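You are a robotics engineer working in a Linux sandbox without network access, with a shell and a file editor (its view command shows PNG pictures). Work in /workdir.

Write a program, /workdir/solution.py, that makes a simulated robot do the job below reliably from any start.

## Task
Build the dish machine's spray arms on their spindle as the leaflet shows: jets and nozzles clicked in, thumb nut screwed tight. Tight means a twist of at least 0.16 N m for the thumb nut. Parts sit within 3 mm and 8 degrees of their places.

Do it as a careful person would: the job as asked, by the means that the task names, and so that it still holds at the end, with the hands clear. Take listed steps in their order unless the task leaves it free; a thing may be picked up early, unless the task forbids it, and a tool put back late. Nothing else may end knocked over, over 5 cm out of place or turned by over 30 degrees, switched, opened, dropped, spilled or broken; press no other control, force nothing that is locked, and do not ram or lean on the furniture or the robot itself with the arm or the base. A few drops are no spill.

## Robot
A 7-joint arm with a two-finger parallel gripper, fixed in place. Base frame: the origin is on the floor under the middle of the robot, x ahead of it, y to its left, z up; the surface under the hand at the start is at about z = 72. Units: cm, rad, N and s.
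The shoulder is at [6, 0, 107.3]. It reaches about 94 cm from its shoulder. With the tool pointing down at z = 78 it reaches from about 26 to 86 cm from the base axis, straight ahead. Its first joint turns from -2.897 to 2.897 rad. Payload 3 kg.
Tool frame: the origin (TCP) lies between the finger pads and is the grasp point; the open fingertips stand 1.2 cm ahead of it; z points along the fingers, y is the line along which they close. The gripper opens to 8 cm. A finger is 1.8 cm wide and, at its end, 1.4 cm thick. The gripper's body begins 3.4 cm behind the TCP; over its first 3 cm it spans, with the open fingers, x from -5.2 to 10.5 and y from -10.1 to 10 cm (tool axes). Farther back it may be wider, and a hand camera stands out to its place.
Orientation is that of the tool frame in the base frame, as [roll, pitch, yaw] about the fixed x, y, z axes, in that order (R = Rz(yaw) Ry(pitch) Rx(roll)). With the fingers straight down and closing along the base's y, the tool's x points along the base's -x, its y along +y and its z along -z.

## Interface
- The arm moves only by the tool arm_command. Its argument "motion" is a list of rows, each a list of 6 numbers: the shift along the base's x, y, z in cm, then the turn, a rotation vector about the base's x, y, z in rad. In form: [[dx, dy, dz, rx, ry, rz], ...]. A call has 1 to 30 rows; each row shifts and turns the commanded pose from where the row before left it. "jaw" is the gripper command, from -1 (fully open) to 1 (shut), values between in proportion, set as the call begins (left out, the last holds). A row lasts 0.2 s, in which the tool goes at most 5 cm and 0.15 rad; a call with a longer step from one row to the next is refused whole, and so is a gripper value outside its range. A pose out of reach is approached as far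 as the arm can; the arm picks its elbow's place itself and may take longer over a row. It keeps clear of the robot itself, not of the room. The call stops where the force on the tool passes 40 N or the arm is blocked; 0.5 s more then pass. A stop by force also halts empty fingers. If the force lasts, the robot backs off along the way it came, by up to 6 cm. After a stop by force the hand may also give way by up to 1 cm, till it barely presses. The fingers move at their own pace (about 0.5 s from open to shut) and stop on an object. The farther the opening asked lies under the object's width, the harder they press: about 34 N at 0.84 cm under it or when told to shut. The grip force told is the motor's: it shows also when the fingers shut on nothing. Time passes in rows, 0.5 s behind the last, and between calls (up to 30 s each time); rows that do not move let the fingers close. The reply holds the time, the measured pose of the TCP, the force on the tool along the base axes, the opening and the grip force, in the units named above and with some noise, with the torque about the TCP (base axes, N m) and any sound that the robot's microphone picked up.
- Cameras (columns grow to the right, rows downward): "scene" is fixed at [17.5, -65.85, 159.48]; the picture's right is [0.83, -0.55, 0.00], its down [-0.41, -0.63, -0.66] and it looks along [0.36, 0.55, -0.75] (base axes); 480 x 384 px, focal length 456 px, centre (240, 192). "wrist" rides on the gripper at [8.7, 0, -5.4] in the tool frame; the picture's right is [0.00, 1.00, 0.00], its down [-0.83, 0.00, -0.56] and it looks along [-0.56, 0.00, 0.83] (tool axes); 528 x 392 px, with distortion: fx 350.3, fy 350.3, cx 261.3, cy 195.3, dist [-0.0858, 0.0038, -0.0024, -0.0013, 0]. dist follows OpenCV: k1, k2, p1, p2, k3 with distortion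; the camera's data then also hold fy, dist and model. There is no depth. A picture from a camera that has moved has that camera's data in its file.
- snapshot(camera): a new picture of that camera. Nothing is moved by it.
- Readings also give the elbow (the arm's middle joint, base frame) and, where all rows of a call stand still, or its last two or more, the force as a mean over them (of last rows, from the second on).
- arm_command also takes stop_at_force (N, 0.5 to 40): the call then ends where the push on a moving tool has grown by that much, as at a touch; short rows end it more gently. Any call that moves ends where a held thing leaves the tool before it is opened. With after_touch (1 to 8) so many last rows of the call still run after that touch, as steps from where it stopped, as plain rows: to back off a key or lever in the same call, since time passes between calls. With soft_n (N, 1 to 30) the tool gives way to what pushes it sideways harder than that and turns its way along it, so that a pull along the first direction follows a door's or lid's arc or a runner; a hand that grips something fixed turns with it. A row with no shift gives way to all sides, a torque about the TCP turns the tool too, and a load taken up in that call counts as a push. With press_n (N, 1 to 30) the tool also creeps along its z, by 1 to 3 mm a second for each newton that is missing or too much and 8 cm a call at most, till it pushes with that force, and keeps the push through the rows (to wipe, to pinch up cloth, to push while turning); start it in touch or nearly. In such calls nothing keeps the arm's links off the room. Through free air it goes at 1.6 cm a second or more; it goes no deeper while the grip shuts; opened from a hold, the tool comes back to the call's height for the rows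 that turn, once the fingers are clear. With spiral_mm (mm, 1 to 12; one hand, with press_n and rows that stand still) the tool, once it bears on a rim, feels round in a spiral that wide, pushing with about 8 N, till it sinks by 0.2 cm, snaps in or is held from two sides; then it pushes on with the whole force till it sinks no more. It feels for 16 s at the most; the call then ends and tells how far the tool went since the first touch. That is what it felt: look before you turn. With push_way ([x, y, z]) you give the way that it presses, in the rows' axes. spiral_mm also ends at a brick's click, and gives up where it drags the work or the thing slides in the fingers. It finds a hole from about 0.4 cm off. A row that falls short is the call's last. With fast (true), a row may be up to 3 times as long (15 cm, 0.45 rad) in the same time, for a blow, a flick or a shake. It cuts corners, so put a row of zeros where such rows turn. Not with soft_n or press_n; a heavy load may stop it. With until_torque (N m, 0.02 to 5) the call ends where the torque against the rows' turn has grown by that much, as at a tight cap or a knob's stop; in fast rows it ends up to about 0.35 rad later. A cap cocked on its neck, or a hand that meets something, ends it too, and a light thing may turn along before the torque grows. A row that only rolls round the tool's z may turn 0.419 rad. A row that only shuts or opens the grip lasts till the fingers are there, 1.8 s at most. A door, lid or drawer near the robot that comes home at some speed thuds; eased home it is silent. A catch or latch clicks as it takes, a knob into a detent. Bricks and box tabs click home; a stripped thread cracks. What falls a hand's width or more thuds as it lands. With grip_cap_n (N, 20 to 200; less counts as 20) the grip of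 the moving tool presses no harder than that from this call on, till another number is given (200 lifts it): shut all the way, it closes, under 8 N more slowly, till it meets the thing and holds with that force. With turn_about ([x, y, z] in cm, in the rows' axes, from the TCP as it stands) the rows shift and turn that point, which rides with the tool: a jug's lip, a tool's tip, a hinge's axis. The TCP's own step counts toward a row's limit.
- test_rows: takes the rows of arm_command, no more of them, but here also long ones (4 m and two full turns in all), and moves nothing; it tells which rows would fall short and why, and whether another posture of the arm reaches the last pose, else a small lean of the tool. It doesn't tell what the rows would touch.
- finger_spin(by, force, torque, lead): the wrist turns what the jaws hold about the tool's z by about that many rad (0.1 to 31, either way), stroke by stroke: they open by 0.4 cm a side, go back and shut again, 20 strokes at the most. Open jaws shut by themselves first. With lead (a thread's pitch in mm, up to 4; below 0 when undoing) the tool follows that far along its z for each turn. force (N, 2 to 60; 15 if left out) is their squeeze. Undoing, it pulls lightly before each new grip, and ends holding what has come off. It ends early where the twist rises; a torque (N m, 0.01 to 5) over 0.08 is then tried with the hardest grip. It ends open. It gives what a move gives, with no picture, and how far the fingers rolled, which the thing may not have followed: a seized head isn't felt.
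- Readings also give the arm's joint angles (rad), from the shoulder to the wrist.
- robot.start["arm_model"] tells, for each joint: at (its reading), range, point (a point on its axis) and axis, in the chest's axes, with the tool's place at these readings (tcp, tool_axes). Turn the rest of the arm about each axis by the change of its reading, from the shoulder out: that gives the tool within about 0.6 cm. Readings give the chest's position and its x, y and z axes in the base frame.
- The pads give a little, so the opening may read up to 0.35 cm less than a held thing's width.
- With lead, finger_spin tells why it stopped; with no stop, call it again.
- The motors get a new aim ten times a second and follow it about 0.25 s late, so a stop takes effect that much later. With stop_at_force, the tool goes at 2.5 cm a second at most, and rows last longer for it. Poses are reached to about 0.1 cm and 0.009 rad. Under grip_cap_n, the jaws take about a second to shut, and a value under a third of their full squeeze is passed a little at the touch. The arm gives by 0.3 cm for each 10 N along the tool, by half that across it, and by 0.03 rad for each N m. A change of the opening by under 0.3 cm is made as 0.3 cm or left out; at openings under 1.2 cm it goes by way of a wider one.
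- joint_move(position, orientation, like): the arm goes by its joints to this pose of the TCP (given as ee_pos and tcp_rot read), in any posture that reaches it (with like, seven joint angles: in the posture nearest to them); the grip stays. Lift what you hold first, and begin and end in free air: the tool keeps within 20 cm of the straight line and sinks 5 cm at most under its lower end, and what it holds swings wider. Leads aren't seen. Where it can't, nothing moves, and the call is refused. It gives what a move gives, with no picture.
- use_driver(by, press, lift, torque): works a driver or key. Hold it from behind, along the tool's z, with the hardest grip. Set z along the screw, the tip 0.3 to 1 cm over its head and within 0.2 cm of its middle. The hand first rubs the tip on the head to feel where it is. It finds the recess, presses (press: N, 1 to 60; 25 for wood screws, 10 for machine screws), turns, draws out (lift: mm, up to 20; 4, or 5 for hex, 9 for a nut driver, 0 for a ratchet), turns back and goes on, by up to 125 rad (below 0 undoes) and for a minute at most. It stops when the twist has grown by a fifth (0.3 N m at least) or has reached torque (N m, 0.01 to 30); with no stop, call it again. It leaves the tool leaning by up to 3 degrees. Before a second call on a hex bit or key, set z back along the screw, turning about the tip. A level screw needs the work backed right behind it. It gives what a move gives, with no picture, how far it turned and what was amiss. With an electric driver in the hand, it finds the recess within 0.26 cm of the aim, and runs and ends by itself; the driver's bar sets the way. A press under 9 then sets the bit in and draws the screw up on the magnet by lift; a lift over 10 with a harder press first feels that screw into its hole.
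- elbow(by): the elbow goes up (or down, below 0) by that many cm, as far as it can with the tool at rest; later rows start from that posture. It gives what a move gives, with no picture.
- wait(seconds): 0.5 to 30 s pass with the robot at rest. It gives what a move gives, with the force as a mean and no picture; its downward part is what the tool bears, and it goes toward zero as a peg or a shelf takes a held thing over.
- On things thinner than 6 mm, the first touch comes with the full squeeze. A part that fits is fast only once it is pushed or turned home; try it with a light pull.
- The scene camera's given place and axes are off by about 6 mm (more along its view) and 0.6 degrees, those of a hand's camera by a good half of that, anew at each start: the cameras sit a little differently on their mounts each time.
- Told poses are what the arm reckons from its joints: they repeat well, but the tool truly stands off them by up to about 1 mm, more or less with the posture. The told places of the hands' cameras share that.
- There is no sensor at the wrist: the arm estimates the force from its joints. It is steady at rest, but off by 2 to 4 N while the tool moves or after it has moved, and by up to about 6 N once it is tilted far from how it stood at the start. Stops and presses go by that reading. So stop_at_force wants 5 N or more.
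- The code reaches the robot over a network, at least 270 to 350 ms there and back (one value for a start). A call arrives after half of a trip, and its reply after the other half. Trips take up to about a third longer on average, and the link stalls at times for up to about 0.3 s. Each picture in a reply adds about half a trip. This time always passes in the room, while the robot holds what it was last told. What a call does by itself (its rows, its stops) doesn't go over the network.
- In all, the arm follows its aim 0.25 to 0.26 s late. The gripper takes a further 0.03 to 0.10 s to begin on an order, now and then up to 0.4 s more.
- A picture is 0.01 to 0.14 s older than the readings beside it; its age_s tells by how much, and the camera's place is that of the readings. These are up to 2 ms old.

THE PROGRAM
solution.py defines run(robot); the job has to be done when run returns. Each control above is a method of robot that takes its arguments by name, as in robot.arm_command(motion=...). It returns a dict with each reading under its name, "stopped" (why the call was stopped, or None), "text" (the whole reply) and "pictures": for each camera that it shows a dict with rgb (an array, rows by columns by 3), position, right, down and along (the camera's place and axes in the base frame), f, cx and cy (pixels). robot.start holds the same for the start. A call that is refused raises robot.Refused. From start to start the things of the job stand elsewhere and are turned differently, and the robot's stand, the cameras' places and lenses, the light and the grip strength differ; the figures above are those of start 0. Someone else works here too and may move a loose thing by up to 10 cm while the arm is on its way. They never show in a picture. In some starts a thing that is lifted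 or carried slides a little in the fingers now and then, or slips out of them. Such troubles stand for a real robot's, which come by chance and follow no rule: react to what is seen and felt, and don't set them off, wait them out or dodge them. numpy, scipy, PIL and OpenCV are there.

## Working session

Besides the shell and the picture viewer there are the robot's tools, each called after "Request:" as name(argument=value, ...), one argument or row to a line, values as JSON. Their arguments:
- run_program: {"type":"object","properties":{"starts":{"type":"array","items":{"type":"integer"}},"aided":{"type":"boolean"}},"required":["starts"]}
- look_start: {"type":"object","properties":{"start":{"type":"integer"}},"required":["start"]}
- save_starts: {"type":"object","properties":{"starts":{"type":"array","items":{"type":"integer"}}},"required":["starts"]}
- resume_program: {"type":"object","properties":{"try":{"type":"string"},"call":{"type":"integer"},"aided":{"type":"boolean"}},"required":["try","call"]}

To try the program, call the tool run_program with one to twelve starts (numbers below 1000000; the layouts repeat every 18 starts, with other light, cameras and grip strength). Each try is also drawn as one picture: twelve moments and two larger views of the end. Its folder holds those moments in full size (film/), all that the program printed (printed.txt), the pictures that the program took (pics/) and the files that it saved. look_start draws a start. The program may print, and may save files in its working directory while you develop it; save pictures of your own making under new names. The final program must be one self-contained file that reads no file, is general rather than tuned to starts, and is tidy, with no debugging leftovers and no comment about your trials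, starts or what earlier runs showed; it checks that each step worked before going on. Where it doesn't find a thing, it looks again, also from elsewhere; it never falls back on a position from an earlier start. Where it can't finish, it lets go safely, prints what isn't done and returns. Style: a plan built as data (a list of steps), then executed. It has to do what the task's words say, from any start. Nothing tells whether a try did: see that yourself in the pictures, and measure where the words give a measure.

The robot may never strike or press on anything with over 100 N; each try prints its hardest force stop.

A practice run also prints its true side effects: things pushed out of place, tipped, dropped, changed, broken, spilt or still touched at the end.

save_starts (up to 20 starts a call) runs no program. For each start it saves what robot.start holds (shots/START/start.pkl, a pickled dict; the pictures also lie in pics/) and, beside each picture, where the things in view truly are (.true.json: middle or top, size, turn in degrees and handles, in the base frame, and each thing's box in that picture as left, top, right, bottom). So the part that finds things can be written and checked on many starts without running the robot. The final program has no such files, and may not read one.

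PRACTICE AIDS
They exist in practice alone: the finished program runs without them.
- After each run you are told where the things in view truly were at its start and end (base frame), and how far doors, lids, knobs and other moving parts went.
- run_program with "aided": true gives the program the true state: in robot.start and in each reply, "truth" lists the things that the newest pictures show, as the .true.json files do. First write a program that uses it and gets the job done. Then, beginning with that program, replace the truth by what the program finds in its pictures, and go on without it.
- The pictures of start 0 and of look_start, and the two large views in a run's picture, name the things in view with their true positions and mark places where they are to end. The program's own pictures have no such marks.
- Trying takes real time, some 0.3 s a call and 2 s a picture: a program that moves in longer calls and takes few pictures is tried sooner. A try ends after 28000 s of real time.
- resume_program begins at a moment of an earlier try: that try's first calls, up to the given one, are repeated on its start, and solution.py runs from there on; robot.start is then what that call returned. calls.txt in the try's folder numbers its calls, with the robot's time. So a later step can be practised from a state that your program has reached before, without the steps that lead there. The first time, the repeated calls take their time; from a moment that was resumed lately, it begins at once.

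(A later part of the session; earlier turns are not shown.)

```bash
cd /workdir && cat src/e_plan.py
```

```text
# ---------------------------------------------------------------- planning

PAD_MIDDLE, PAD_HALF = np.array([0, 0, 0.3]), 0.9
PAD_CORNERS = np.array([(-0.9, 0, 1.2), (0.9, 0, 1.2)])
SIDEWAYS = -75 * DEG
USUAL_HOLD = pose((-1.15, 0, 0.8), hand_axes(0, SIDEWAYS).T)
ROUND = np.arange(0, 360, 7.5) * DEG
TIPPING = 4 * DEG


@dataclass
class Grip:
    """A part between the pads: the hand's pose that takes it, and the part's pose in the tool."""
    part: Thing
    tool: np.ndarray
    hold: np.ndarray
    width: float
    cost: float = 0.0
    opening: float = OPEN


def hand_pitch(hold):
    """The pitch that the hand has while a part held like this stands upright."""
    return math.atan2(-hold[0, 2], -hold[2, 2])


def upended(shape, T):
    """The same pose of a part that has two like faces, with the other face as its top."""
    return T @ pose(2 * shape.middle, spin(X * math.pi))


def closings(part, to_fit):
    """The lines along which the fingers may close on a part: (direction, width, points of contact, floor, cost).

    The square ones come first. The others hold less well and only serve to move the part.
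    """
    shape, axes = part.shape, part.at[:3, :3]
    band = apply(part.at, np.outer(np.linspace(*shape.band, 9), Z))
    if shape.sockets:
        ways = [axes @ level((side + turn) * DEG) for side in (90, -90) for turn in (0, 14, -14, 27, -27)]
    else:
        first = unit(np.cross(axes[:, 2], Z if abs(axes[2, 2]) < 0.999 else X))
        ways = [spin(axes[:, 2] * turn * DEG) @ first for turn in range(0, 360, 15)]
    found = [(way, shape.width, band, TABLE + 0.1, 0) for way in ways if abs(way[2]) < 0.55]
    if to_fit:
        return found
    if shape.sockets:
        crown = apply(part.at, np.outer(np.linspace(shape.seat + 0.35, shape.high[2], 3), Z))
        return found + [(axes @ level((end + turn) * DEG), shape.width, crown, part.at[2, 3] + shape.seat + 0.02, 2)
                        for end in (0, 180) for turn in (0, 20, -20, 40, -40)]
    skin = apply(part.at, shape.skin)
    for way in (level(bearing(axes[:, 2]) + turn * DEG) for turn in range(0, 360, 15)):
        spread, slant = skin @ way, abs(way @ axes[:, 2])
        ends = [skin[abs(spread - end) < 0.05].mean(0) for end in (spread.min(), spread.max())]
        if slant > 0.2:
            found.append((way, np.ptp(spread), np.mean(ends, 0)[None], TABLE + 0.1, 1.5 if slant > 0.99 else 4))
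    return found


def grips(part, to_fit):
    """The grips on a part that the table allows; with to_fit, only those it can be fitted with."""
    shape, found = part.shape, []
    offsets = np.stack(np.meshgrid(np.arange(-14, 15) * 0.07, [0], np.arange(3, 22) * 0.06), -1).reshape(-1, 3)
    for (way, width, contacts, floor, extra), pitch in itertools.product(closings(part, to_fit),
                                                                         np.arange(-45, 41, 5) * DEG):
        ahead = spin(-way * pitch) @ unit(way * way[2] - Z)
        axes, middle = np.c_[np.cross(way, ahead), way, ahead], contacts.mean(0)
        at = upended(shape, part.at) if shape.two_faced and (axes.T @ part.at[:3, 2]) @ (1, 0, -1) < 0 else part.at
        inset = PAD_HALF - abs(offsets[:, None] + (contacts - middle) @ axes - PAD_MIDDLE).max(-1)
        bite = ramp(inset, 0, 0.5).mean(1)
        height = middle[2] - offsets @ axes[2]
        lowest = height + (PAD_CORNERS @ axes[2]).min() - (width / 2 + 2.0) * abs(way[2])
        cost = np.where((bite > 0.13) & (lowest > floor), 2.5 * (1 - bite), np.inf)
        cost += extra + 0.3 * abs(offsets[:, 0]) + 3 * abs(way[2]) + 0.5 * pitch ** 2
        if to_fit:
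            cost += fitting_cost(shape, pose(axes=axes.T) @ shifted(at, -middle), offsets)
        while np.isfinite(cost).any():
            best = cost.argmin()
            tool = pose(middle - axes @ offsets[best], axes)
            found.append(Grip(part, tool, inv(tool) @ at, width, cost[best]))
            cost[height < height[best] + 0.2] = np.inf
    return found


def fitting_cost(shape, local, offsets=np.zeros((1, 3)), lenient=0.0):
    """How ill a hold suits the fitting of a part, for each offset of the part in the pads."""
    pitch, up = hand_pitch(local), local[:3, 2]
    proud = (PAD_MIDDLE - local[:3, 3] - offsets) @ up - PAD_HALF * abs(up).sum() + lenient
    off = max(0, abs(pitch) - lenient / 2)
    if shape in (JET, NOZZLE):
        cost = 3 * min(abs(pitch - SIDEWAYS) - lenient / 2, off)
        return np.where((proud > 0.1) & (cost < 0.7), cost, np.inf)
    if shape is NUT:
        centred = abs(local[0, 3] + offsets[:, 0]) < 0.04 + lenient
        return np.where((proud > 0) & centred & (off < 4 * DEG), 8 * off, np.inf)
    if shape.sockets:
        return np.where((proud > 0.3 - 4 * lenient) & (off < 31 * DEG), off + 2 * abs(local[1, 0]), np.inf)
    cost = min(abs(pitch - SIDEWAYS) + 0.3, off) if -92 * DEG - lenient < pitch < 31 * DEG + lenient else np.inf
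    return np.where(proud > -0.08 - lenient, cost, np.inf)


def aligned(tool, hold, seat):
    """The tool's pose changed just enough to stand a held part on a seat."""
    part = tool @ hold
    hinge = np.cross(part[:3, 2], seat[:3, 2])
    turn = unit(hinge) * math.atan2(norm(hinge), part[:3, 2] @ seat[:3, 2])
    return nudged(tool, np.r_[seat[:3, 3] - part[:3, 3], turn], part[:3, 3])


def hovering(tool, up=1.9):
    """The hand's pose drawn back from a socket so far that the camera sees the socket over the fingers."""
    return shifted(tool, up * Z - (2.4 + 1.2 * up) * unit(tool[:3, 2] * (1, 1, 0)))


def mouth(arm, reach):
    """The pose of a socket's mouth, leaning as it does when the push tips the arm on the spindle."""
    return arm.at @ pose((reach, 0, arm.shape.seat), spin(Y * math.copysign(TIPPING, reach)))


def laying(shape, hold):
    """How to lay a held part on the table so that it is easy to fit next: (cost, hand's pose at heading 0)."""
    if shape in (JET, NOZZLE):
        rests = [(90, 12, 0)]
    elif shape is NUT:
        rests = [(0, 25, 0), (90, 9, 4), (180, 10, 9)]
    else:
        rests = [(0, 25, 0), (180, 25, 0), (90, 9, 2)] if shape.two_faced else [(0, 8, 0)]
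    pitches = np.arange(-60, 41, 2) * DEG
    ups = np.c_[-np.sin(pitches), 0 * pitches, -np.cos(pitches)]
    part_low = (apply(hold, shape.skin) @ ups.T).min(0)
    hand_low = np.minimum((PAD_CORNERS @ ups.T).min(0) - 0.08, (BODY_CORNERS @ ups.T).min(0) - 0.25)
    fall, tilts = np.maximum(part_low - hand_low, 0), np.arccos(np.clip(ups @ hold[:3, 2], -1, 1)) / DEG
    cost = np.min([np.where(abs(tilts - tilt) < off, extra + abs(tilts - tilt) / off * 1.5, 14 + abs(tilts - tilt) / 30)
                   for tilt, off, extra in rests], 0) + 3 * fall + 10 * (fall > 0.5) + 0.3 * pitches ** 2
    best = cost.argmin()
    return cost[best], pose(Z * (TABLE + 0.04 + fall[best] - part_low[best]), hand_axes(0, pitches[best]))


class Planner:
    """Picks poses for the hand that the arm reaches and that keep clear of things."""

    def __init__(self, hand, world):
        self.hand, self.world = hand, world

    def obstacles(self, *without, extra=()):
        return Obstacles(self.world.things + list(extra), without)

    def best(self, tools, costs, check, enough=6):
        """The cheapest of the poses, as (cost, index); check(index) adds to the cost, or is None if ruled out."""
        if not len(tools):
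            return None
        joints, strain = self.hand.chain.postures(tools, self.hand.joints)
        costs = np.array(costs) + 0.5 * strain + 0.08 * norm(joints - self.hand.joints, axis=1)
        found = []
        for index in np.argsort(costs)[:np.isfinite(costs).sum()]:
            if len(found) >= enough or (found and costs[index] > min(found)[0]):
                break
            extra = check(index)
            if extra is not None:
                found.append((costs[index] + extra, index))
        return min(found, default=None)

    @staticmethod
    def crowding(obstacles, tool, gap, lifts=(0, 2, 5, 10), spare=0.12):
        """A cost for little room round the hand at a pose and above it; None for too little."""
        body, fingers = 99, 99
        for lift in lifts:
            body = min(body, obstacles.body(shifted(tool, Z * lift)))
            fingers = min(fingers, obstacles.fingers(shifted(tool, Z * lift), gap, with_table=False))
            if body < 0.2 or fingers < spare:
                return None
        return 1.2 * ramp(body, 1.2, 0.2) + ramp(fingers, 0.5, 0.1)

    def grip(self, part, to_fit, extra=(), without=(), near=None):
        """The best grip on a part, to fit it with or else to lay it elsewhere; None if there is none."""
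        obstacles, itself = self.obstacles(part, *without, extra=extra), self.obstacles(*without)
        overhead = Obstacles([thing for thing in self.world.things + list(extra)
                              if thing.fitted or thing.kind == "leaflet"], without)
        if any(overhead.load(part.shape, shifted(part.at, Z * lift)) < 0.1 for lift in np.arange(2.5, 12)):
            return None
        options = grips(part, to_fit)
        for grip in options:
            grip.cost += 0 if to_fit else laying(part.shape, grip.hold)[0]
            grip.cost += 0 if near is None else 2 * norm(turn_between(near, grip.tool))
        options.sort(key=lambda grip: grip.cost)

        def check(grip):
            for play, cost in ((1.5, 0), (0.7, 0.6)):
                crowding = self.crowding(obstacles, grip.tool, grip.width + play)
                if crowding is not None and itself.body(grip.tool) > 0.2:
                    grip.opening = grip.width + play
                    return crowding + cost
            return None
        for first in range(0, len(options), 600):
            some = options[first:first + 600]
            found = self.best([grip.tool for grip in some], [grip.cost for grip in some],
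                              lambda index: check(some[index]), 12)
            if found:
                return some[found[1]]
        return None

    def threading(self, held, seat, spins=ROUND):
        """The best pose of the hand that holds a part at a seat on the spindle; None if there is none."""
        obstacles = self.obstacles(held.part)
        tools = [seat @ pose(axes=spin(Z * turn)) @ inv(held.hold) for turn in spins]

        def check(index):
            if obstacles.load(held.part.shape, shifted(tools[index] @ held.hold, 1.5 * Z)) < 0:
                return None
            return self.crowding(obstacles, tools[index], held.width + 0.8, (0, 2, 5), -0.5)
        found = self.best(tools, np.zeros(len(tools)), check, 48)
        return found and tools[found[1]]

    def plugging(self, held, arm, reach, extra=(), spins=ROUND):
        """The best pose of the hand that holds a part in a socket, as (cost, pose); None if there is none."""
        obstacles = self.obstacles(held.part, extra=extra)
        below = self.obstacles(held.part, arm, *self.world.riders(arm), extra=[ghost for ghost in extra if ghost is not arm])
        tools = [mouth(arm, reach) @ pose(axes=spin(Z * turn)) @ inv(held.hold) for turn in spins]

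        def check(index):
            tool, gap = tools[index], held.width + 0.8
            sunk = shifted(tool, -Z * TIPPING * abs(reach))
            if below.body(sunk) < 0.15 or below.fingers(sunk, gap) < 0.1:
                return None
            if obstacles.hand(hovering(tool), gap, (NOZZLE, held.hold)) < 0.25:
                return None
            return self.crowding(obstacles, shifted(tool, 0.3 * Z), gap, (0, 2, 5), -0.3)
        found = self.best(tools, np.zeros(len(tools)), check, 48)
        return found and (found[0], tools[found[1]])

    def reaches(self, arm, reach, extra=()):
        """What it costs to fill a socket with a part that is held as usual."""
        found = self.plugging(Grip(None, None, USUAL_HOLD, JET.width), arm, reach, extra, ROUND[::2])
        return found[0] if found else np.inf

    def working_arms(self):
        """The two arms as they will stand on the spindle, turned so that all their sockets are in reach."""
        axis, options = self.world.one("spindle").at[:3, 3], []
        for slant in (45, -45, 30, -30, 60, -60):
            heading = bearing(axis) + slant * DEG
            arms = [Thing(kind, pose(axis + Z * height, spin(Z * (heading + turn))), fitted=True)
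                    for kind, height, turn in (("wash arm", 4.5, 0), ("rinse arm", 9.1, math.pi / 2))]
            options.append((sum(min(10, self.reaches(arm, reach, arms[:count + 1]))
                                for count, arm in enumerate(arms) for reach in arm.shape.sockets), arms))
        return min(options, key=lambda option: option[0])[1]

    def spot(self, held, extra, choosy=True):
        """A pose of the hand that lays a held part on a bare place; if choosy, one from where it is easy to fit."""
        part, shape, hold = held.part, held.part.shape, held.hold
        laid, obstacles, spots = laying(shape, hold)[1], self.obstacles(part), self.world.bare[::3]
        room = obstacles.tree.query(np.c_[spots, np.full(len(spots), TABLE + 0.5)])[0] - min(shape.reach, 4)
        out = norm(spots, axis=1)
        costs = (0.04 * norm(spots - self.hand.aim[:2, 3], axis=1) + 0.06 * abs(out - 58) + 2 * ramp(out, 48, 38)
                 + 3 * ramp(room, 8, 2) + 3 * ramp(norm(spots - self.world.one("spindle").at[:2, 3], axis=1), 29, 18))
        tried = []
        for spot in spots[room > 2][np.argsort(costs[room > 2])]:
            if len(tried) > 50:
                break
            if not self.world.on_table(spot, 9) or any(norm(spot - other) < 4 for other in tried):
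                continue
            tried.append(spot)
            tools = [pose((*spot, 0), spin(Z * heading)) @ laid for heading in np.arange(0, 360, 30) * DEG]

            def check(index):
                tool = tools[index]
                later = at_rest(shape, tool @ hold)
                ends = apply(later, np.array([shape.low, shape.high]))
                if (obstacles.tree.query(apply(later, shape.skin[::2]))[0].min() < (2 if part.small else 3.5)
                        or not all(self.world.on_table(end, 4) for end in ends)):
                    return None
                crowding = self.crowding(obstacles, tool, held.width + 1.2, (0, 4))
                return None if crowding is None or (choosy and not self._can_go_on(part, later, extra)) else crowding
            found = self.best(tools, [(tool @ hold)[:2, 2] @ unit(spot) for tool in tools], check, 1)
            if found:
                return tools[found[1]]
        return None

    def _can_go_on(self, part, later, extra):
        with self.world.supposing([(part, later)]):
            return self.grip(part, part.shape is not NUT or tilt_of(later) < 0.1, extra) is not None

    def viewpoint(self, point, distance, earlier=()):
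        """A pose of the hand from which the camera sees a point, from another side than the earlier pictures."""
        obstacles, tools, costs, rays = self.obstacles(), [], [], []
        used = [unit(point - view.camera[:3, 3]) for view in earlier]
        for heading, pitch in itertools.product(np.arange(0, 360, 30) * DEG, np.arange(-30, 31, 10) * DEG):
            axes = hand_axes(heading + bearing(point), pitch)
            ray = axes @ MOUNT[:3, :3] @ unit((0, -0.12, 1))
            rays.append(ray)
            tools.append(pose(point - ray * distance - axes @ MOUNT[:3, 3], axes))
            costs.append(2 * abs(math.acos(-ray[2]) - 0.5) + 0.25 * norm(turn_between(self.hand.aim, tools[-1]))
                         + 3 * sum(ramp(norm(ray - other), 0.7, 0) for other in used))

        def check(index):
            if obstacles.hand(tools[index], OPEN) < 1.5:
                return None
            sight = point - np.outer(np.arange(3, distance), rays[index])
            return 3 * ramp(obstacles.tree.query(sight)[0].min(), 1.5, 0.5)
        found = self.best(tools, costs, check, 4)
        return found and tools[found[1]]

    def turning(self, arm, angle):
        """The poses of the hand that, astride a fitted arm, turn it by an angle; None if there are none."""
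        obstacles, shape = self.obstacles(arm, *self.world.riders(arm)), arm.shape
        turns = np.linspace(0, angle, 2 + int(abs(angle) / (3 * DEG)))
        spots = (np.mean(np.abs(shape.sockets)), shape.high[0] - 1.4)
        ways = [[arm.at @ pose(axes=spin(Z * turn)) @ pose((end * reach, 0, 1.6), hand_axes(heading, pitch * DEG))
                 for turn in turns]
                for pitch in (0, -20, 20) for end in (1, -1) for reach in spots for heading in (0, math.pi)]

        def check(index):
            way = ways[index]
            if self.obstacles().body(way[0]) < 0.3:
                return None
            costs = [self.crowding(obstacles, tool, shape.bar + 1.6) for tool in way[::3] + way[-1:]]
            if None in costs:
                return None
            joints, strain = self.hand.chain.postures(way[:1], self.hand.joints)
            for tool in way:
                joints, error = self.hand.chain.approach(tool[None], joints, 6, margin=0.08)
                if error[0] > 0.005 or joints[0, 3] < 0.6:
                    return None
            return max(costs)
        found = self.best([way[0] for way in ways], np.arange(len(ways)) // 8 * 0.3, check, 6)
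        return found and ways[found[1]]
```

```bash
cd /workdir && cat src/c_world.py
```

```text
# ------------------------------------------------------------------- world

HALF_TURN = pose(axes=spin(Z * math.pi))


@dataclass(eq=False)
class Thing:
    kind: str
    at: np.ndarray
    score: float = 0.0
    fitted: bool = False
    host: "Thing" = None
    rest: float = TABLE
    studied: bool = False

    @property
    def shape(self):
        return KINDS[self.kind][0]

    @property
    def colour(self):
        return KINDS[self.kind][1]

    @property
    def middle(self):
        return apply(self.at, self.shape.middle)

    @property
    def small(self):
        return self.shape.reach < 3


class Canvas:
    """Pictures laid together as a map seen from above, at a height that may vary over the map."""

    CELL = 0.25

    def __init__(self, views, height):
        self.views = views
        spread = np.array([(x, y, 1) for x in (-0.8, 0.8) for y in (-0.6, 0.6)])
        rays = [(view.camera[:3, 3], spread @ view.camera[:3, :3].T) for view in views]
        feet = np.concatenate([eye + ray * (eye[2] - TABLE) / np.maximum(-ray[:, 2:], 0.6) for eye, ray in rays])
        self.origin = np.floor(feet.min(0)[:2])
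        xy = np.stack(np.meshgrid(*[np.arange(a, b, self.CELL) for a, b in zip(self.origin, feet.max(0))]), -1)
        self.points = np.dstack([xy, height(xy) if callable(height) else np.full(xy.shape[:2], height)])
        self.pixels = [view.project(self.points).astype("f4") for view in views]
        self.nearness = [(30 / norm(self.points - view.camera[:3, 3], axis=-1)) ** 4 for view in views]

    def layer(self, name, hide=()):
        """The map of a colour, with the things in hide left out, and where it was seen at all."""
        total, weight = 0, 0
        for view, pixels, nearness in zip(self.views, self.pixels, self.nearness):
            counts = lookup(view.layer("clear") * view.without(hide).free, pixels) * nearness
            total, weight = total + counts * lookup(view.layer(name), pixels), weight + counts
        return (total / (weight + 1e-3)).astype("f4"), weight > 0.01

    def peaks(self, image, least, apart):
        """Places where the image is highest, best first."""
        size = 2 * int(apart / self.CELL) + 1
        image = image + np.linspace(0, 1e-3, image.size, dtype="f4").reshape(image.shape)
        tops = (image >= cv2.dilate(image, np.ones((size, size)))) & (image > least)
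        return self.points[tops][np.argsort(-image[tops])]

    def stencil_match(self, image, shape, reach, headings):
        """The pose at which the image is most set within a flat shape and most clear around it."""
        ticks = np.arange(-reach, reach + 0.01, self.CELL)
        grid = np.stack(np.meshgrid(ticks, ticks, [0.3]), -1)[:, :, 0]
        best = (-1, None)
        for heading in headings:
            local = grid @ spin(Z * heading)
            inner = shape.holds(local).astype("f4")
            around = cv2.dilate(inner, np.ones((13, 13))) - cv2.dilate(inner, np.ones((3, 3)))
            if shape is LEAFLET_FOOT:
                around *= (local[..., 0] < 1.5) * np.where(abs(local[..., 1]) > shape.high[1], 5, 1)
            score = cv2.filter2D(image, -1, inner / inner.sum() - around / around.sum())
            spot = np.unravel_index(score.argmax(), score.shape)
            if score[spot] > best[0]:
                best = (score[spot], pose((*self.points[spot][:2], TABLE), spin(Z * heading)))
        return best


def nearest_views(views, point, count=4):
    """The pictures that show a small thing at this point whole, nearest first."""
    spread = point + 1.3 * np.array([X, -X, Y, -Y])
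    showing = [view for view in views if view.shows(spread).all()]
    return sorted(showing, key=lambda view: norm(view.camera[:3, 3] - point))[:count]


def guesses(shape):
    """The ways in which a small part may have come to rest."""
    tilts = (0, 40, 90) if shape.two_faced else (0, 45, 90, 135, 180)
    return [tipped(k * math.pi / 4, tilt * DEG) for tilt in tilts for k in range(8 if tilt % 180 else 1)]


def underside(shape, T):
    return apply(T, shape.skin)[:, 2].min()


def at_rest(shape, T, floor=TABLE):
    """The pose of rest on a flat top that is nearest to T."""
    tilt = 90 * DEG if shape in (JET, NOZZLE) else round(tilt_of(T) / (90 * DEG)) * 90 * DEG
    hinge = level(bearing(T[:3, 2]) + math.pi / 2)
    T = nudged(T, np.r_[0, 0, 0, hinge * (tilt - tilt_of(T))], apply(T, shape.middle))
    return shifted(T, Z * (floor - underside(shape, T)))


class World:
    """The things that have been found, and the part of the table that is known to be bare."""

    SURE = 0.45

    def __init__(self):
        self.things = []
        self.bare = np.zeros((0, 2))
        self.last_seen = None

    def all(self, kind):
        return [thing for thing in self.things if thing.kind == kind]

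    def one(self, kind):
        return self.all(kind)[0]

    def loose(self, kind):
        return [thing for thing in self.all(kind) if not thing.fitted]

    def fitted(self):
        return [thing for thing in self.things if thing.fitted]

    def lose(self, thing, near):
        self.things.remove(thing)
        self.last_seen = np.r_[near[:2], TABLE]

    def arms(self):
        return [thing for thing in self.fitted() if thing.shape.sockets]

    def riders(self, arm):
        return [thing for thing in self.things if thing.host is arm]

    def place(self, thing, at):
        """Notes a thing's new pose, and that of the parts fitted to it."""
        change = at @ inv(thing.at)
        for rider in self.riders(thing) + [thing]:
            rider.at = change @ rider.at

    @contextlib.contextmanager
    def supposing(self, moves):
        """For a while, takes things to be at other poses."""
        before = [(thing, thing.at) for thing in self.things]
        try:
            for thing, at in moves:
                self.place(thing, at)
            yield
        finally:
            for thing, at in before:
                thing.at = at

    def missing(self):
        return [kind for kind, (_, _, count) in KINDS.items() if len(self.all(kind)) < count]

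    def ground(self, xy):
        """The height of what a part at these places rests on."""
        height = np.full(xy.shape[:-1], TABLE)
        for rack in self.all("rack"):
            local = (xy - rack.at[:2, 3]) @ rack.at[:2, :2]
            height[(abs(local) < RACK.high[:2]).all(-1)] += RACK.high[2]
        return height

    def read(self, views, small=True):
        """Adds what is still missing and shows in these pictures."""
        for kind in self.missing():
            if KINDS[kind][0].reach > 3:
                self._find_large(views, kind)
        kinds = [kind for kind in self.missing() if KINDS[kind][0].reach < 3]
        if small and kinds:
            canvas = Canvas(views, lambda xy: self.ground(xy) + 1.0)
            for kind in kinds:
                self._find_small(canvas, kind)

    def _find_large(self, views, kind):
        shape, colour, count = KINDS[kind]
        flat, top, headings = shape, shape.seat or shape.high[2], np.arange(0, 180, 4) * DEG
        if kind == "spindle":
            top, headings = 0.5, [0]
        elif kind == "leaflet":
            if not self.all("spindle"):
                return
            flat, top = LEAFLET_FOOT, 0.5
            headings = bearing(self.one("spindle").middle) + np.arange(-60, 61, 3) * DEG
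        canvas = Canvas(views, TABLE + top)
        while len(self.all(kind)) < count:
            image, _ = canvas.layer(colour, [thing for thing in self.things if not thing.small])
            score, at = canvas.stencil_match(image, flat, math.ceil(flat.high[:2].max()) + 4, headings)
            at = fit(views, shape, at, [1, 1, 0.05, 0.002, 0.002, 0.1], ROUGH[:2] + FINE, colour)
            thing = Thing(kind, at, edge_score(views, shape, at))
            if score < 0.45 or thing.score < 0.4:
                return
            self.things.append(thing)

    def _find_small(self, canvas, kind):
        shape, colour, count = KINDS[kind]
        tall = self.all("leaflet") + self.fitted()
        arms = self.all("wash arm") + self.all("rinse arm")
        image, _ = canvas.layer(colour, self.things if kind == "nut" else tall + arms * (kind == "spacer"))
        blur = 0.45 * shape.high[0] / canvas.CELL
        seeds = list(canvas.peaks(cv2.GaussianBlur(image, (0, 0), blur), 0.2, shape.high[0])[:24])
        if kind == "nut":
            holes, _ = canvas.layer("hole", tall + arms + [thing for thing in self.things if thing.small])
            seeds += list(canvas.peaks(cv2.GaussianBlur(holes, (0, 0), 1.2), 0.12, 1.5)[:24])
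        found = [self.identify(canvas.views, kind, seed) for seed in seeds if self.on_table(seed, 1.0)]
        for thing in sorted(filter(None, found), key=lambda thing: -thing.score):
            apart = all(norm(other.middle - thing.middle) > 1.3 for other in self.things)
            if apart and thing.score > (0.3 if kind == "nut" else self.SURE) and len(self.all(kind)) < count:
                self.things.append(thing)

    def map_table(self, views):
        canvas = Canvas(views, TABLE)
        image, _ = canvas.layer("table")
        bare = cv2.erode((image > 0.5).astype("u1"), np.ones((5, 5)))
        _, labels, stats, _ = cv2.connectedComponentsWithStats(bare)
        main = labels == 1 + stats[1:, cv2.CC_STAT_AREA].argmax()
        self.bare = np.vstack([self.bare, canvas.points[::4, ::4, :2][main[::4, ::4]]])
        self.rim = cv2.convexHull(self.bare.astype("f4"))

    def on_table(self, point, margin):
        return cv2.pointPolygonTest(self.rim, (float(point[0]), float(point[1])), True) > margin

    def recognise(self, thing, views):
        """Sets a loose thing's pose by new pictures; False if they don't show it where it was."""
        views = [view.without(self.fitted()) for view in views]
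        if thing.small:
            found = self.identify(views, thing.kind, thing.middle, thing.at)
        else:
            at = fit(views, thing.shape, thing.at, [1, 1, 0.1, 0.01, 0.01, 0.1], ROUGH[1:] + FINE, thing.colour)
            found = Thing(thing.kind, at, edge_score(views, thing.shape, at))
        if found is None or found.score < self.SURE or norm(found.middle - thing.middle) > 2.5:
            return False
        thing.at, thing.score = found.at, found.score
        return True

    def follow_arms(self, views, held=()):
        """Finds how the fitted arms, which spin freely, are turned now."""
        centre = self.one("spindle").at[:3, 3]
        views = [view.without(held) for view in views if view.frames(view.project(centre[None] + 7 * Z), -150)[0]]
        for arm in sorted(self.arms() if views else [], key=lambda thing: -thing.rest):
            above = [thing for thing in self.fitted() if thing.at[2, 3] > arm.at[2, 3] + 0.1]
            clear = [view.without(above) for view in views]

            def refined(at):
                at = fit(clear, arm.shape, at, [0.1, 0.1, 0.08, 0.004, 0.004, 0.1], [(0.5, False)] + FINE)
                return edge_score(clear, arm.shape, at), at

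            def filled(at):
                return sum(paint_score(views, rider.shape, at @ inv(arm.at) @ rider.at, rider.colour)
                           for rider in self.riders(arm))
            heading = bearing(arm.at[:3, 0])
            turned = [pose((*centre[:2], arm.rest), spin(Z * (heading + turn * DEG))) for turn in range(-90, 90, 2)]
            arm.score, at = refined(turned[45])
            if arm.score < 0.5:
                turned.sort(key=lambda at: -edge_score(views, arm.shape, at))
                arm.score, at = max([(arm.score + 0.08, at)] + [refined(at) for at in turned[:4]],
                                    key=lambda found: found[0])
            if norm(turn_between(arm.at, at)) > 20 * DEG and filled(at @ HALF_TURN) > filled(at) + 0.4:
                at = at @ HALF_TURN
            if arm.score > 0.35:
                self.place(arm, at)

    def identify(self, views, kind, seed, known=None):
        """The best pose of a small part near the seed, out of all the ways it may lie."""
        shape, colour, _ = KINDS[kind]
        views = nearest_views(views, seed)
        if not views:
            return None
        paint = None if kind == "nut" else colour
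        rough = [(reach, bool(paint)) for reach, _ in ROUGH]
        floor = self.ground(seed[None, :2])[0]
        starts = [] if known is None else [known]
        for axes in guesses(shape):
            T = pose(seed - axes @ shape.middle, axes)
            starts.append(shifted(T, Z * (floor - underside(shape, T))))
        lift = 0.8 if len(views) > 1 else 0.1

        def best(poses, turn, passes, count):
            poses = [fit(views, shape, T, [1, 1, lift, turn, turn, 0.4], passes, paint) for T in poses]
            scored = [Thing(kind, T, agreement(views, shape, T, colour)) for T in poses
                      if underside(shape, T) > TABLE - 0.6]
            return sorted(scored, key=lambda thing: -thing.score)[:count]
        likely = best(starts, 0.05, rough + FINE[:1], 4)
        return next(iter(best([thing.at for thing in likely], 0.2, FINE, 1)), None)
```

```bash
cd /workdir && sed -n 1,262p src/a_shapes.py
```

```text
"""Builds the dish machine's spray arms on their spindle, as the leaflet shows.

Lengths are in cm and angles in rad. A pose is a 4 x 4 matrix; a part's own z is
the axis that points up once it is fitted.
"""
import contextlib
import copy
import itertools
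import math
from dataclasses import dataclass

import cv2
import numpy as np
from numpy.linalg import inv, norm
from scipy.spatial import cKDTree
from scipy.spatial.transform import Rotation

DEG = math.pi / 180
TABLE = 72.0
OPEN = 8.0
X, Y, Z = np.eye(3)


# ---------------------------------------------------------------- geometry

def unit(v):
    v = np.asarray(v, float)
    return v / (norm(v, axis=-1, keepdims=True) + 1e-12)


def spin(vector):
    return cv2.Rodrigues(np.asarray(vector, float))[0]


def turn_between(a, b):
    """The rotation vector that takes pose a's axes to pose b's."""
    return Rotation.from_matrix(b[:3, :3] @ a[:3, :3].T).as_rotvec()


def pose(origin=(0, 0, 0), axes=np.eye(3)):
    T = np.eye(4)
    T[:3, :3], T[:3, 3] = axes, origin
    return T


def apply(T, points):
    return points @ T[:3, :3].T + T[:3, 3]


def shifted(T, by):
    return pose(by) @ T


def nudged(T, step, pivot=None):
    """T shifted by step[:3] and turned by step[3:6] about the pivot (its origin if left out)."""
    pivot, R = T[:3, 3] if pivot is None else pivot, spin(step[3:6])
    return pose(pivot + step[:3] + R @ (T[:3, 3] - pivot), R @ T[:3, :3])


def level(angle):
    return np.array([math.cos(angle), math.sin(angle), 0.0])


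def bearing(v):
    return math.atan2(v[1], v[0])


def wrap(angle, period=2 * math.pi):
    return (angle + period / 2) % period - period / 2


def tipped(heading, tilt):
    """Axes whose z leans from the vertical by tilt towards the heading."""
    return spin(Z * heading) @ spin(Y * tilt)


def tilt_of(T):
    return math.acos(np.clip(T[2, 2], -1, 1))


def hand_axes(heading, pitch=0.0):
    """Fingers down, then swung towards the heading by pitch, which lowers the camera."""
    return tipped(heading, math.pi - pitch)


# ------------------------------------------------------------------ shapes

class Lathe:
    """A solid of revolution: (radius, z) corners from the bottom up, and a bore."""

    def __init__(self, profile, bore=0.0, at=(0, 0, 0), step=0.22, bevel=0.0):
        self.profile, self.bore, self.at = np.array(profile, float), bore, np.array(at, float)
        self.step = step
        loop = np.vstack([[bore, profile[0][1]], self.profile, [bore, profile[-1][1]]])
        sides = np.roll(loop, -1, 0) - loop
        faces = unit(np.c_[sides[:, 1], -sides[:, 0]])
        rims = []
        for corner, out in zip(loop, unit(faces + np.roll(faces, 1, 0))):
            if corner[0] > 0:
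                count = int(np.clip(2 * math.pi * corner[0] / step, 14, 64))
                rims.append(self._ring(corner - bevel * out, out, (np.arange(count) + 0.5) * 2 * math.pi / count))
        self.rims = np.concatenate(rims)
        self.walls = [wall for wall in zip(loop[1:-2], sides[1:-2], faces[1:-2]) if wall[2][0] > 0.3]
        around = np.linspace(0, 2 * math.pi, int(10 + 7 * self.profile[:, 0].max()), endpoint=False)
        self.lumps = [np.concatenate([self._ring(start + share * side, face, around)[:, 0]
                                      for share in np.linspace(0, 1, 2 + int(norm(side) / 0.7))])
                      for start, side, face in self.walls]
        self.skin = np.concatenate(self.lumps + [self._ring(start + share * side, face, around)[:, 0]
                                                 for start, side, face in zip(loop, sides, faces) if face[1] > 0.95
                                                 for share in np.linspace(0, 1, 2 + int(norm(side) / 0.7))[1:-1]])

    def _ring(self, corner, out, angles, along=None):
        def lift(rz):
            rz = np.asarray(rz)
            return np.stack(np.broadcast_arrays(rz[..., 0] * np.cos(angles), rz[..., 0] * np.sin(angles),
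                                                rz[..., 1]), -1)
        way = np.c_[-np.sin(angles), np.cos(angles), 0 * angles] if along is None else lift(along)
        return np.stack([lift(corner) + self.at, way, lift(out)], 1)

    def edges(self, eye):
        """Rows of (point, direction, outward) on the rims and on the outline seen from the eye."""
        eye, found = eye - self.at, [self.rims]
        for start, side, face in self.walls:
            graze = (start[0] - face[1] * (eye[2] - start[1]) / face[0]) / (norm(eye[:2]) + 1e-9)
            if abs(graze) < 1:
                point, way, _ = self._ring(start, face, np.array([bearing(eye) + math.acos(graze)]), side)[0]
                count = min(14, round(norm(np.cross(way, unit(point - self.at - eye))) / self.step))
                corners = np.tile(start + side * ((np.arange(count) + 0.5) / max(count, 1))[:, None], (2, 1))
                angles = bearing(eye) + np.repeat([1, -1], count) * math.acos(graze)
                found.append(self._ring(corners, face, angles, unit(side)))
        return np.concatenate(found)

    def holds(self, points):
        q = points - self.at
        radius = np.hypot(q[..., 0], q[..., 1])
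        outer = np.interp(q[..., 2], self.profile[:, 1], self.profile[:, 0], left=0, right=0)
        return (radius < outer) & (radius >= self.bore)


class Block:
    """A box between two corners, given in a frame of its own."""

    def __init__(self, low, high, step=0.5, frame=np.eye(4)):
        self.low, self.high, self.frame = np.array(low, float), np.array(high, float), frame
        middle, half = (self.low + self.high) / 2, (self.high - self.low) / 2
        rows = []
        for k, signs in itertools.product(range(3), itertools.product((-1, 1), repeat=2)):
            out, way, count = np.insert(signs, k, 0), np.eye(3)[k], max(1, int(2 * half[k] / step))
            rows += [(middle + half * (out + way * s), way, unit(out))
                     for s in (np.arange(count) + 0.5) * 2 / count - 1]
        self.rims = np.array(rows) @ frame[:3, :3].T + np.outer((1, 0, 0), frame[:3, 3])
        ticks = [np.linspace(a, b, 2 + int((b - a) / step / 1.2)) for a, b in zip(self.low, self.high)]
        grid = np.stack(np.meshgrid(*ticks), -1).reshape(-1, 3)
        self.skin = apply(frame, grid[((grid == self.low) | (grid == self.high)).any(1)])
        self.lumps = [self.skin]

    def edges(self, eye):
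        return self.rims

    def holds(self, points):
        local = (points - self.frame[:3, 3]) @ self.frame[:3, :3]
        return ((local > self.low) & (local < self.high)).all(-1)


class Mark:
    """Edges drawn on a face, with no body of their own."""

    def __init__(self, rows):
        self.rims = np.array(rows, float)
        self.skin, self.lumps = self.rims[:1, 0], []

    @classmethod
    def circle(cls, radius, at):
        return cls([(at + radius * level(a), level(a + math.pi / 2), Z) for a in np.arange(16) * math.pi / 8])

    def edges(self, eye):
        return self.rims

    def holds(self, points):
        return np.zeros(points.shape[:-1], bool)


class Shape:
    """A kind of thing: its solids, and the band of its axis where the pads take it."""

    DEPTHS = np.array([0.04, 0.1, 0.2, 0.35, 0.55, 0.8, 1.2, 1.7, 2.4, 3.4, 5.0])

    def __init__(self, *solids, band=None, width=None, two_faced=False, on_fingers=False):
        self.solids, self.band, self.width = solids, band, width
        self.sockets, self.seat = (), None
        self.two_faced, self.on_fingers = two_faced, on_fingers
        self.skin = np.concatenate([solid.skin for solid in solids])
        self.low, self.high = self.skin.min(0), self.skin.max(0)
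        self.middle = (self.low + self.high) / 2
        self.reach = norm(self.skin - self.middle, axis=1).max()

    def holds(self, points):
        return np.any([solid.holds(points) for solid in self.solids], 0)

    def edges(self, eye):
        """The edges that the eye sees, and which of them lie on the outline."""
        rows = np.concatenate([solid.edges(eye) for solid in self.solids])
        probe = rows[:, 0] + 0.06 * rows[:, 2]
        depths = np.r_[-self.DEPTHS, 0, self.DEPTHS]
        march = probe[:, None] + unit(probe - eye)[:, None] * depths[:, None]
        hit = self.holds(march)
        seen = ~hit[:, depths <= 0].any(1)
        return rows[seen], ~hit[seen].any(1)


def ring(radius, height):
    return Shape(Lathe([(radius, 0), (radius, height)], bore=0.65, bevel=0.035),
                 band=(0, height), width=2 * radius, two_faced=True)


class SprayArm(Shape):
    """A bar along x with a hub and end caps. Its sockets are given by their reach along the bar."""

    def __init__(self, half, bar, seat, hub, height, reaches, mouth):
        sockets, stops = [side * reach for reach in reaches for side in (1, -1)], (hub * 0.8, half, half + 0.8)
        super().__init__(Lathe([(hub, 0), (hub, height)], bore=0.65),
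                         *[Block((min(ends), -bar / 2, 0), (max(ends), bar / 2, seat))
                           for side in (1, -1) for ends in side * np.array([stops[:2], stops[1:]])],
                         *[Mark.circle(mouth, np.array([x, 0, seat])) for x in sockets],
                         band=(0, height), width=2 * hub)
        self.sockets, self.seat, self.bar = sockets, seat, bar
        self.socket = Shape(Mark.circle(mouth, 0 * Z), Mark([(x * X + side * bar / 2 * Y, X, side * Y)
                                                             for x in np.linspace(-1.5, 1.5, 6) for side in (1, -1)]))


JET = Shape(Lathe([(0.39, -1.0), (0.52, -0.82), (0.52, 0), (1.025, 0), (1.03, 1.1), (0.6, 1.61)]),
            Mark.circle(0.275, 1.61 * Z), band=(0, 1.1), width=2.1)
NOZZLE = Shape(Lathe([(0.28, -0.79), (0.38, -0.63), (0.385, 0), (0.72, 0), (0.72, 1.12), (0.39, 1.52)], step=0.16),
               Mark.circle(0.135, 1.53 * Z), band=(0, 1.12), width=1.46)
BEARING, SPACER, WASHER = ring(1.8, 1.0), ring(1.4, 2.2), ring(1.5, 0.4)
NUT = Shape(Lathe([(0.92, 0), (0.92, 0.4), (1.68, 0.4), (1.68, 1.6)], bore=0.45), band=(0.4, 1.6), width=3.4)
WASH_ARM = SprayArm(15, 3.0, 1.8, 2.4, 2.4, (6.5, 12.5), 0.6)
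RINSE_ARM = SprayArm(13, 2.0, 1.4, 1.8, 2.0, (5.5, 11.0), 0.46)
BOSS, SHOULDER, TIP = 3.5, 11.5, 12.7
SPINDLE = Shape(Lathe([(5, 0), (5, 0.5), (2.2, 0.5), (2.2, BOSS), (0.6, BOSS), (0.6, SHOULDER),
                       (0.4, SHOULDER), (0.4, TIP)], step=0.35))
BOLTS = Shape(*[Lathe([(0.52, 0.5), (0.52, 0.9)], at=3.7 * level((k + 0.5) * math.pi / 2)) for k in range(4)])
RACK = Shape(Block((-10, -5.5, 0), (10, 5.5, 2.0)))
LEAFLET = Shape(Block((0, -21, 0), (0.3, 21, 29.7), 1.0, pose((0, 0, 0.45), spin(Y * 30.5 * DEG))),
                Block((0.3, -21, 0), (19.3, 21, 0.4), 1.5))
LEAFLET_FOOT = Shape(Block((0, -21, 0), (3, 21, 1)))

# Each kind of thing: its shape, the colour it is found by, and how many there are.
KINDS = {
    "spindle": (SPINDLE, "grey", 1),
    "leaflet": (LEAFLET, "grey", 1),
    "rack": (RACK, "grey", 2),
    "wash arm": (WASH_ARM, "grey", 1),
    "rinse arm": (RINSE_ARM, "grey", 1),
    "bearing": (BEARING, "green", 1),
    "red jet": (JET, "red", 2),
    "blue jet": (JET, "blue", 2),
    "washer": (WASHER, "orange", 1),
    "nozzle": (NOZZLE, "brass", 4),
    "spacer": (SPACER, "black", 1),
    "nut": (NUT, "grey", 1),
}
```

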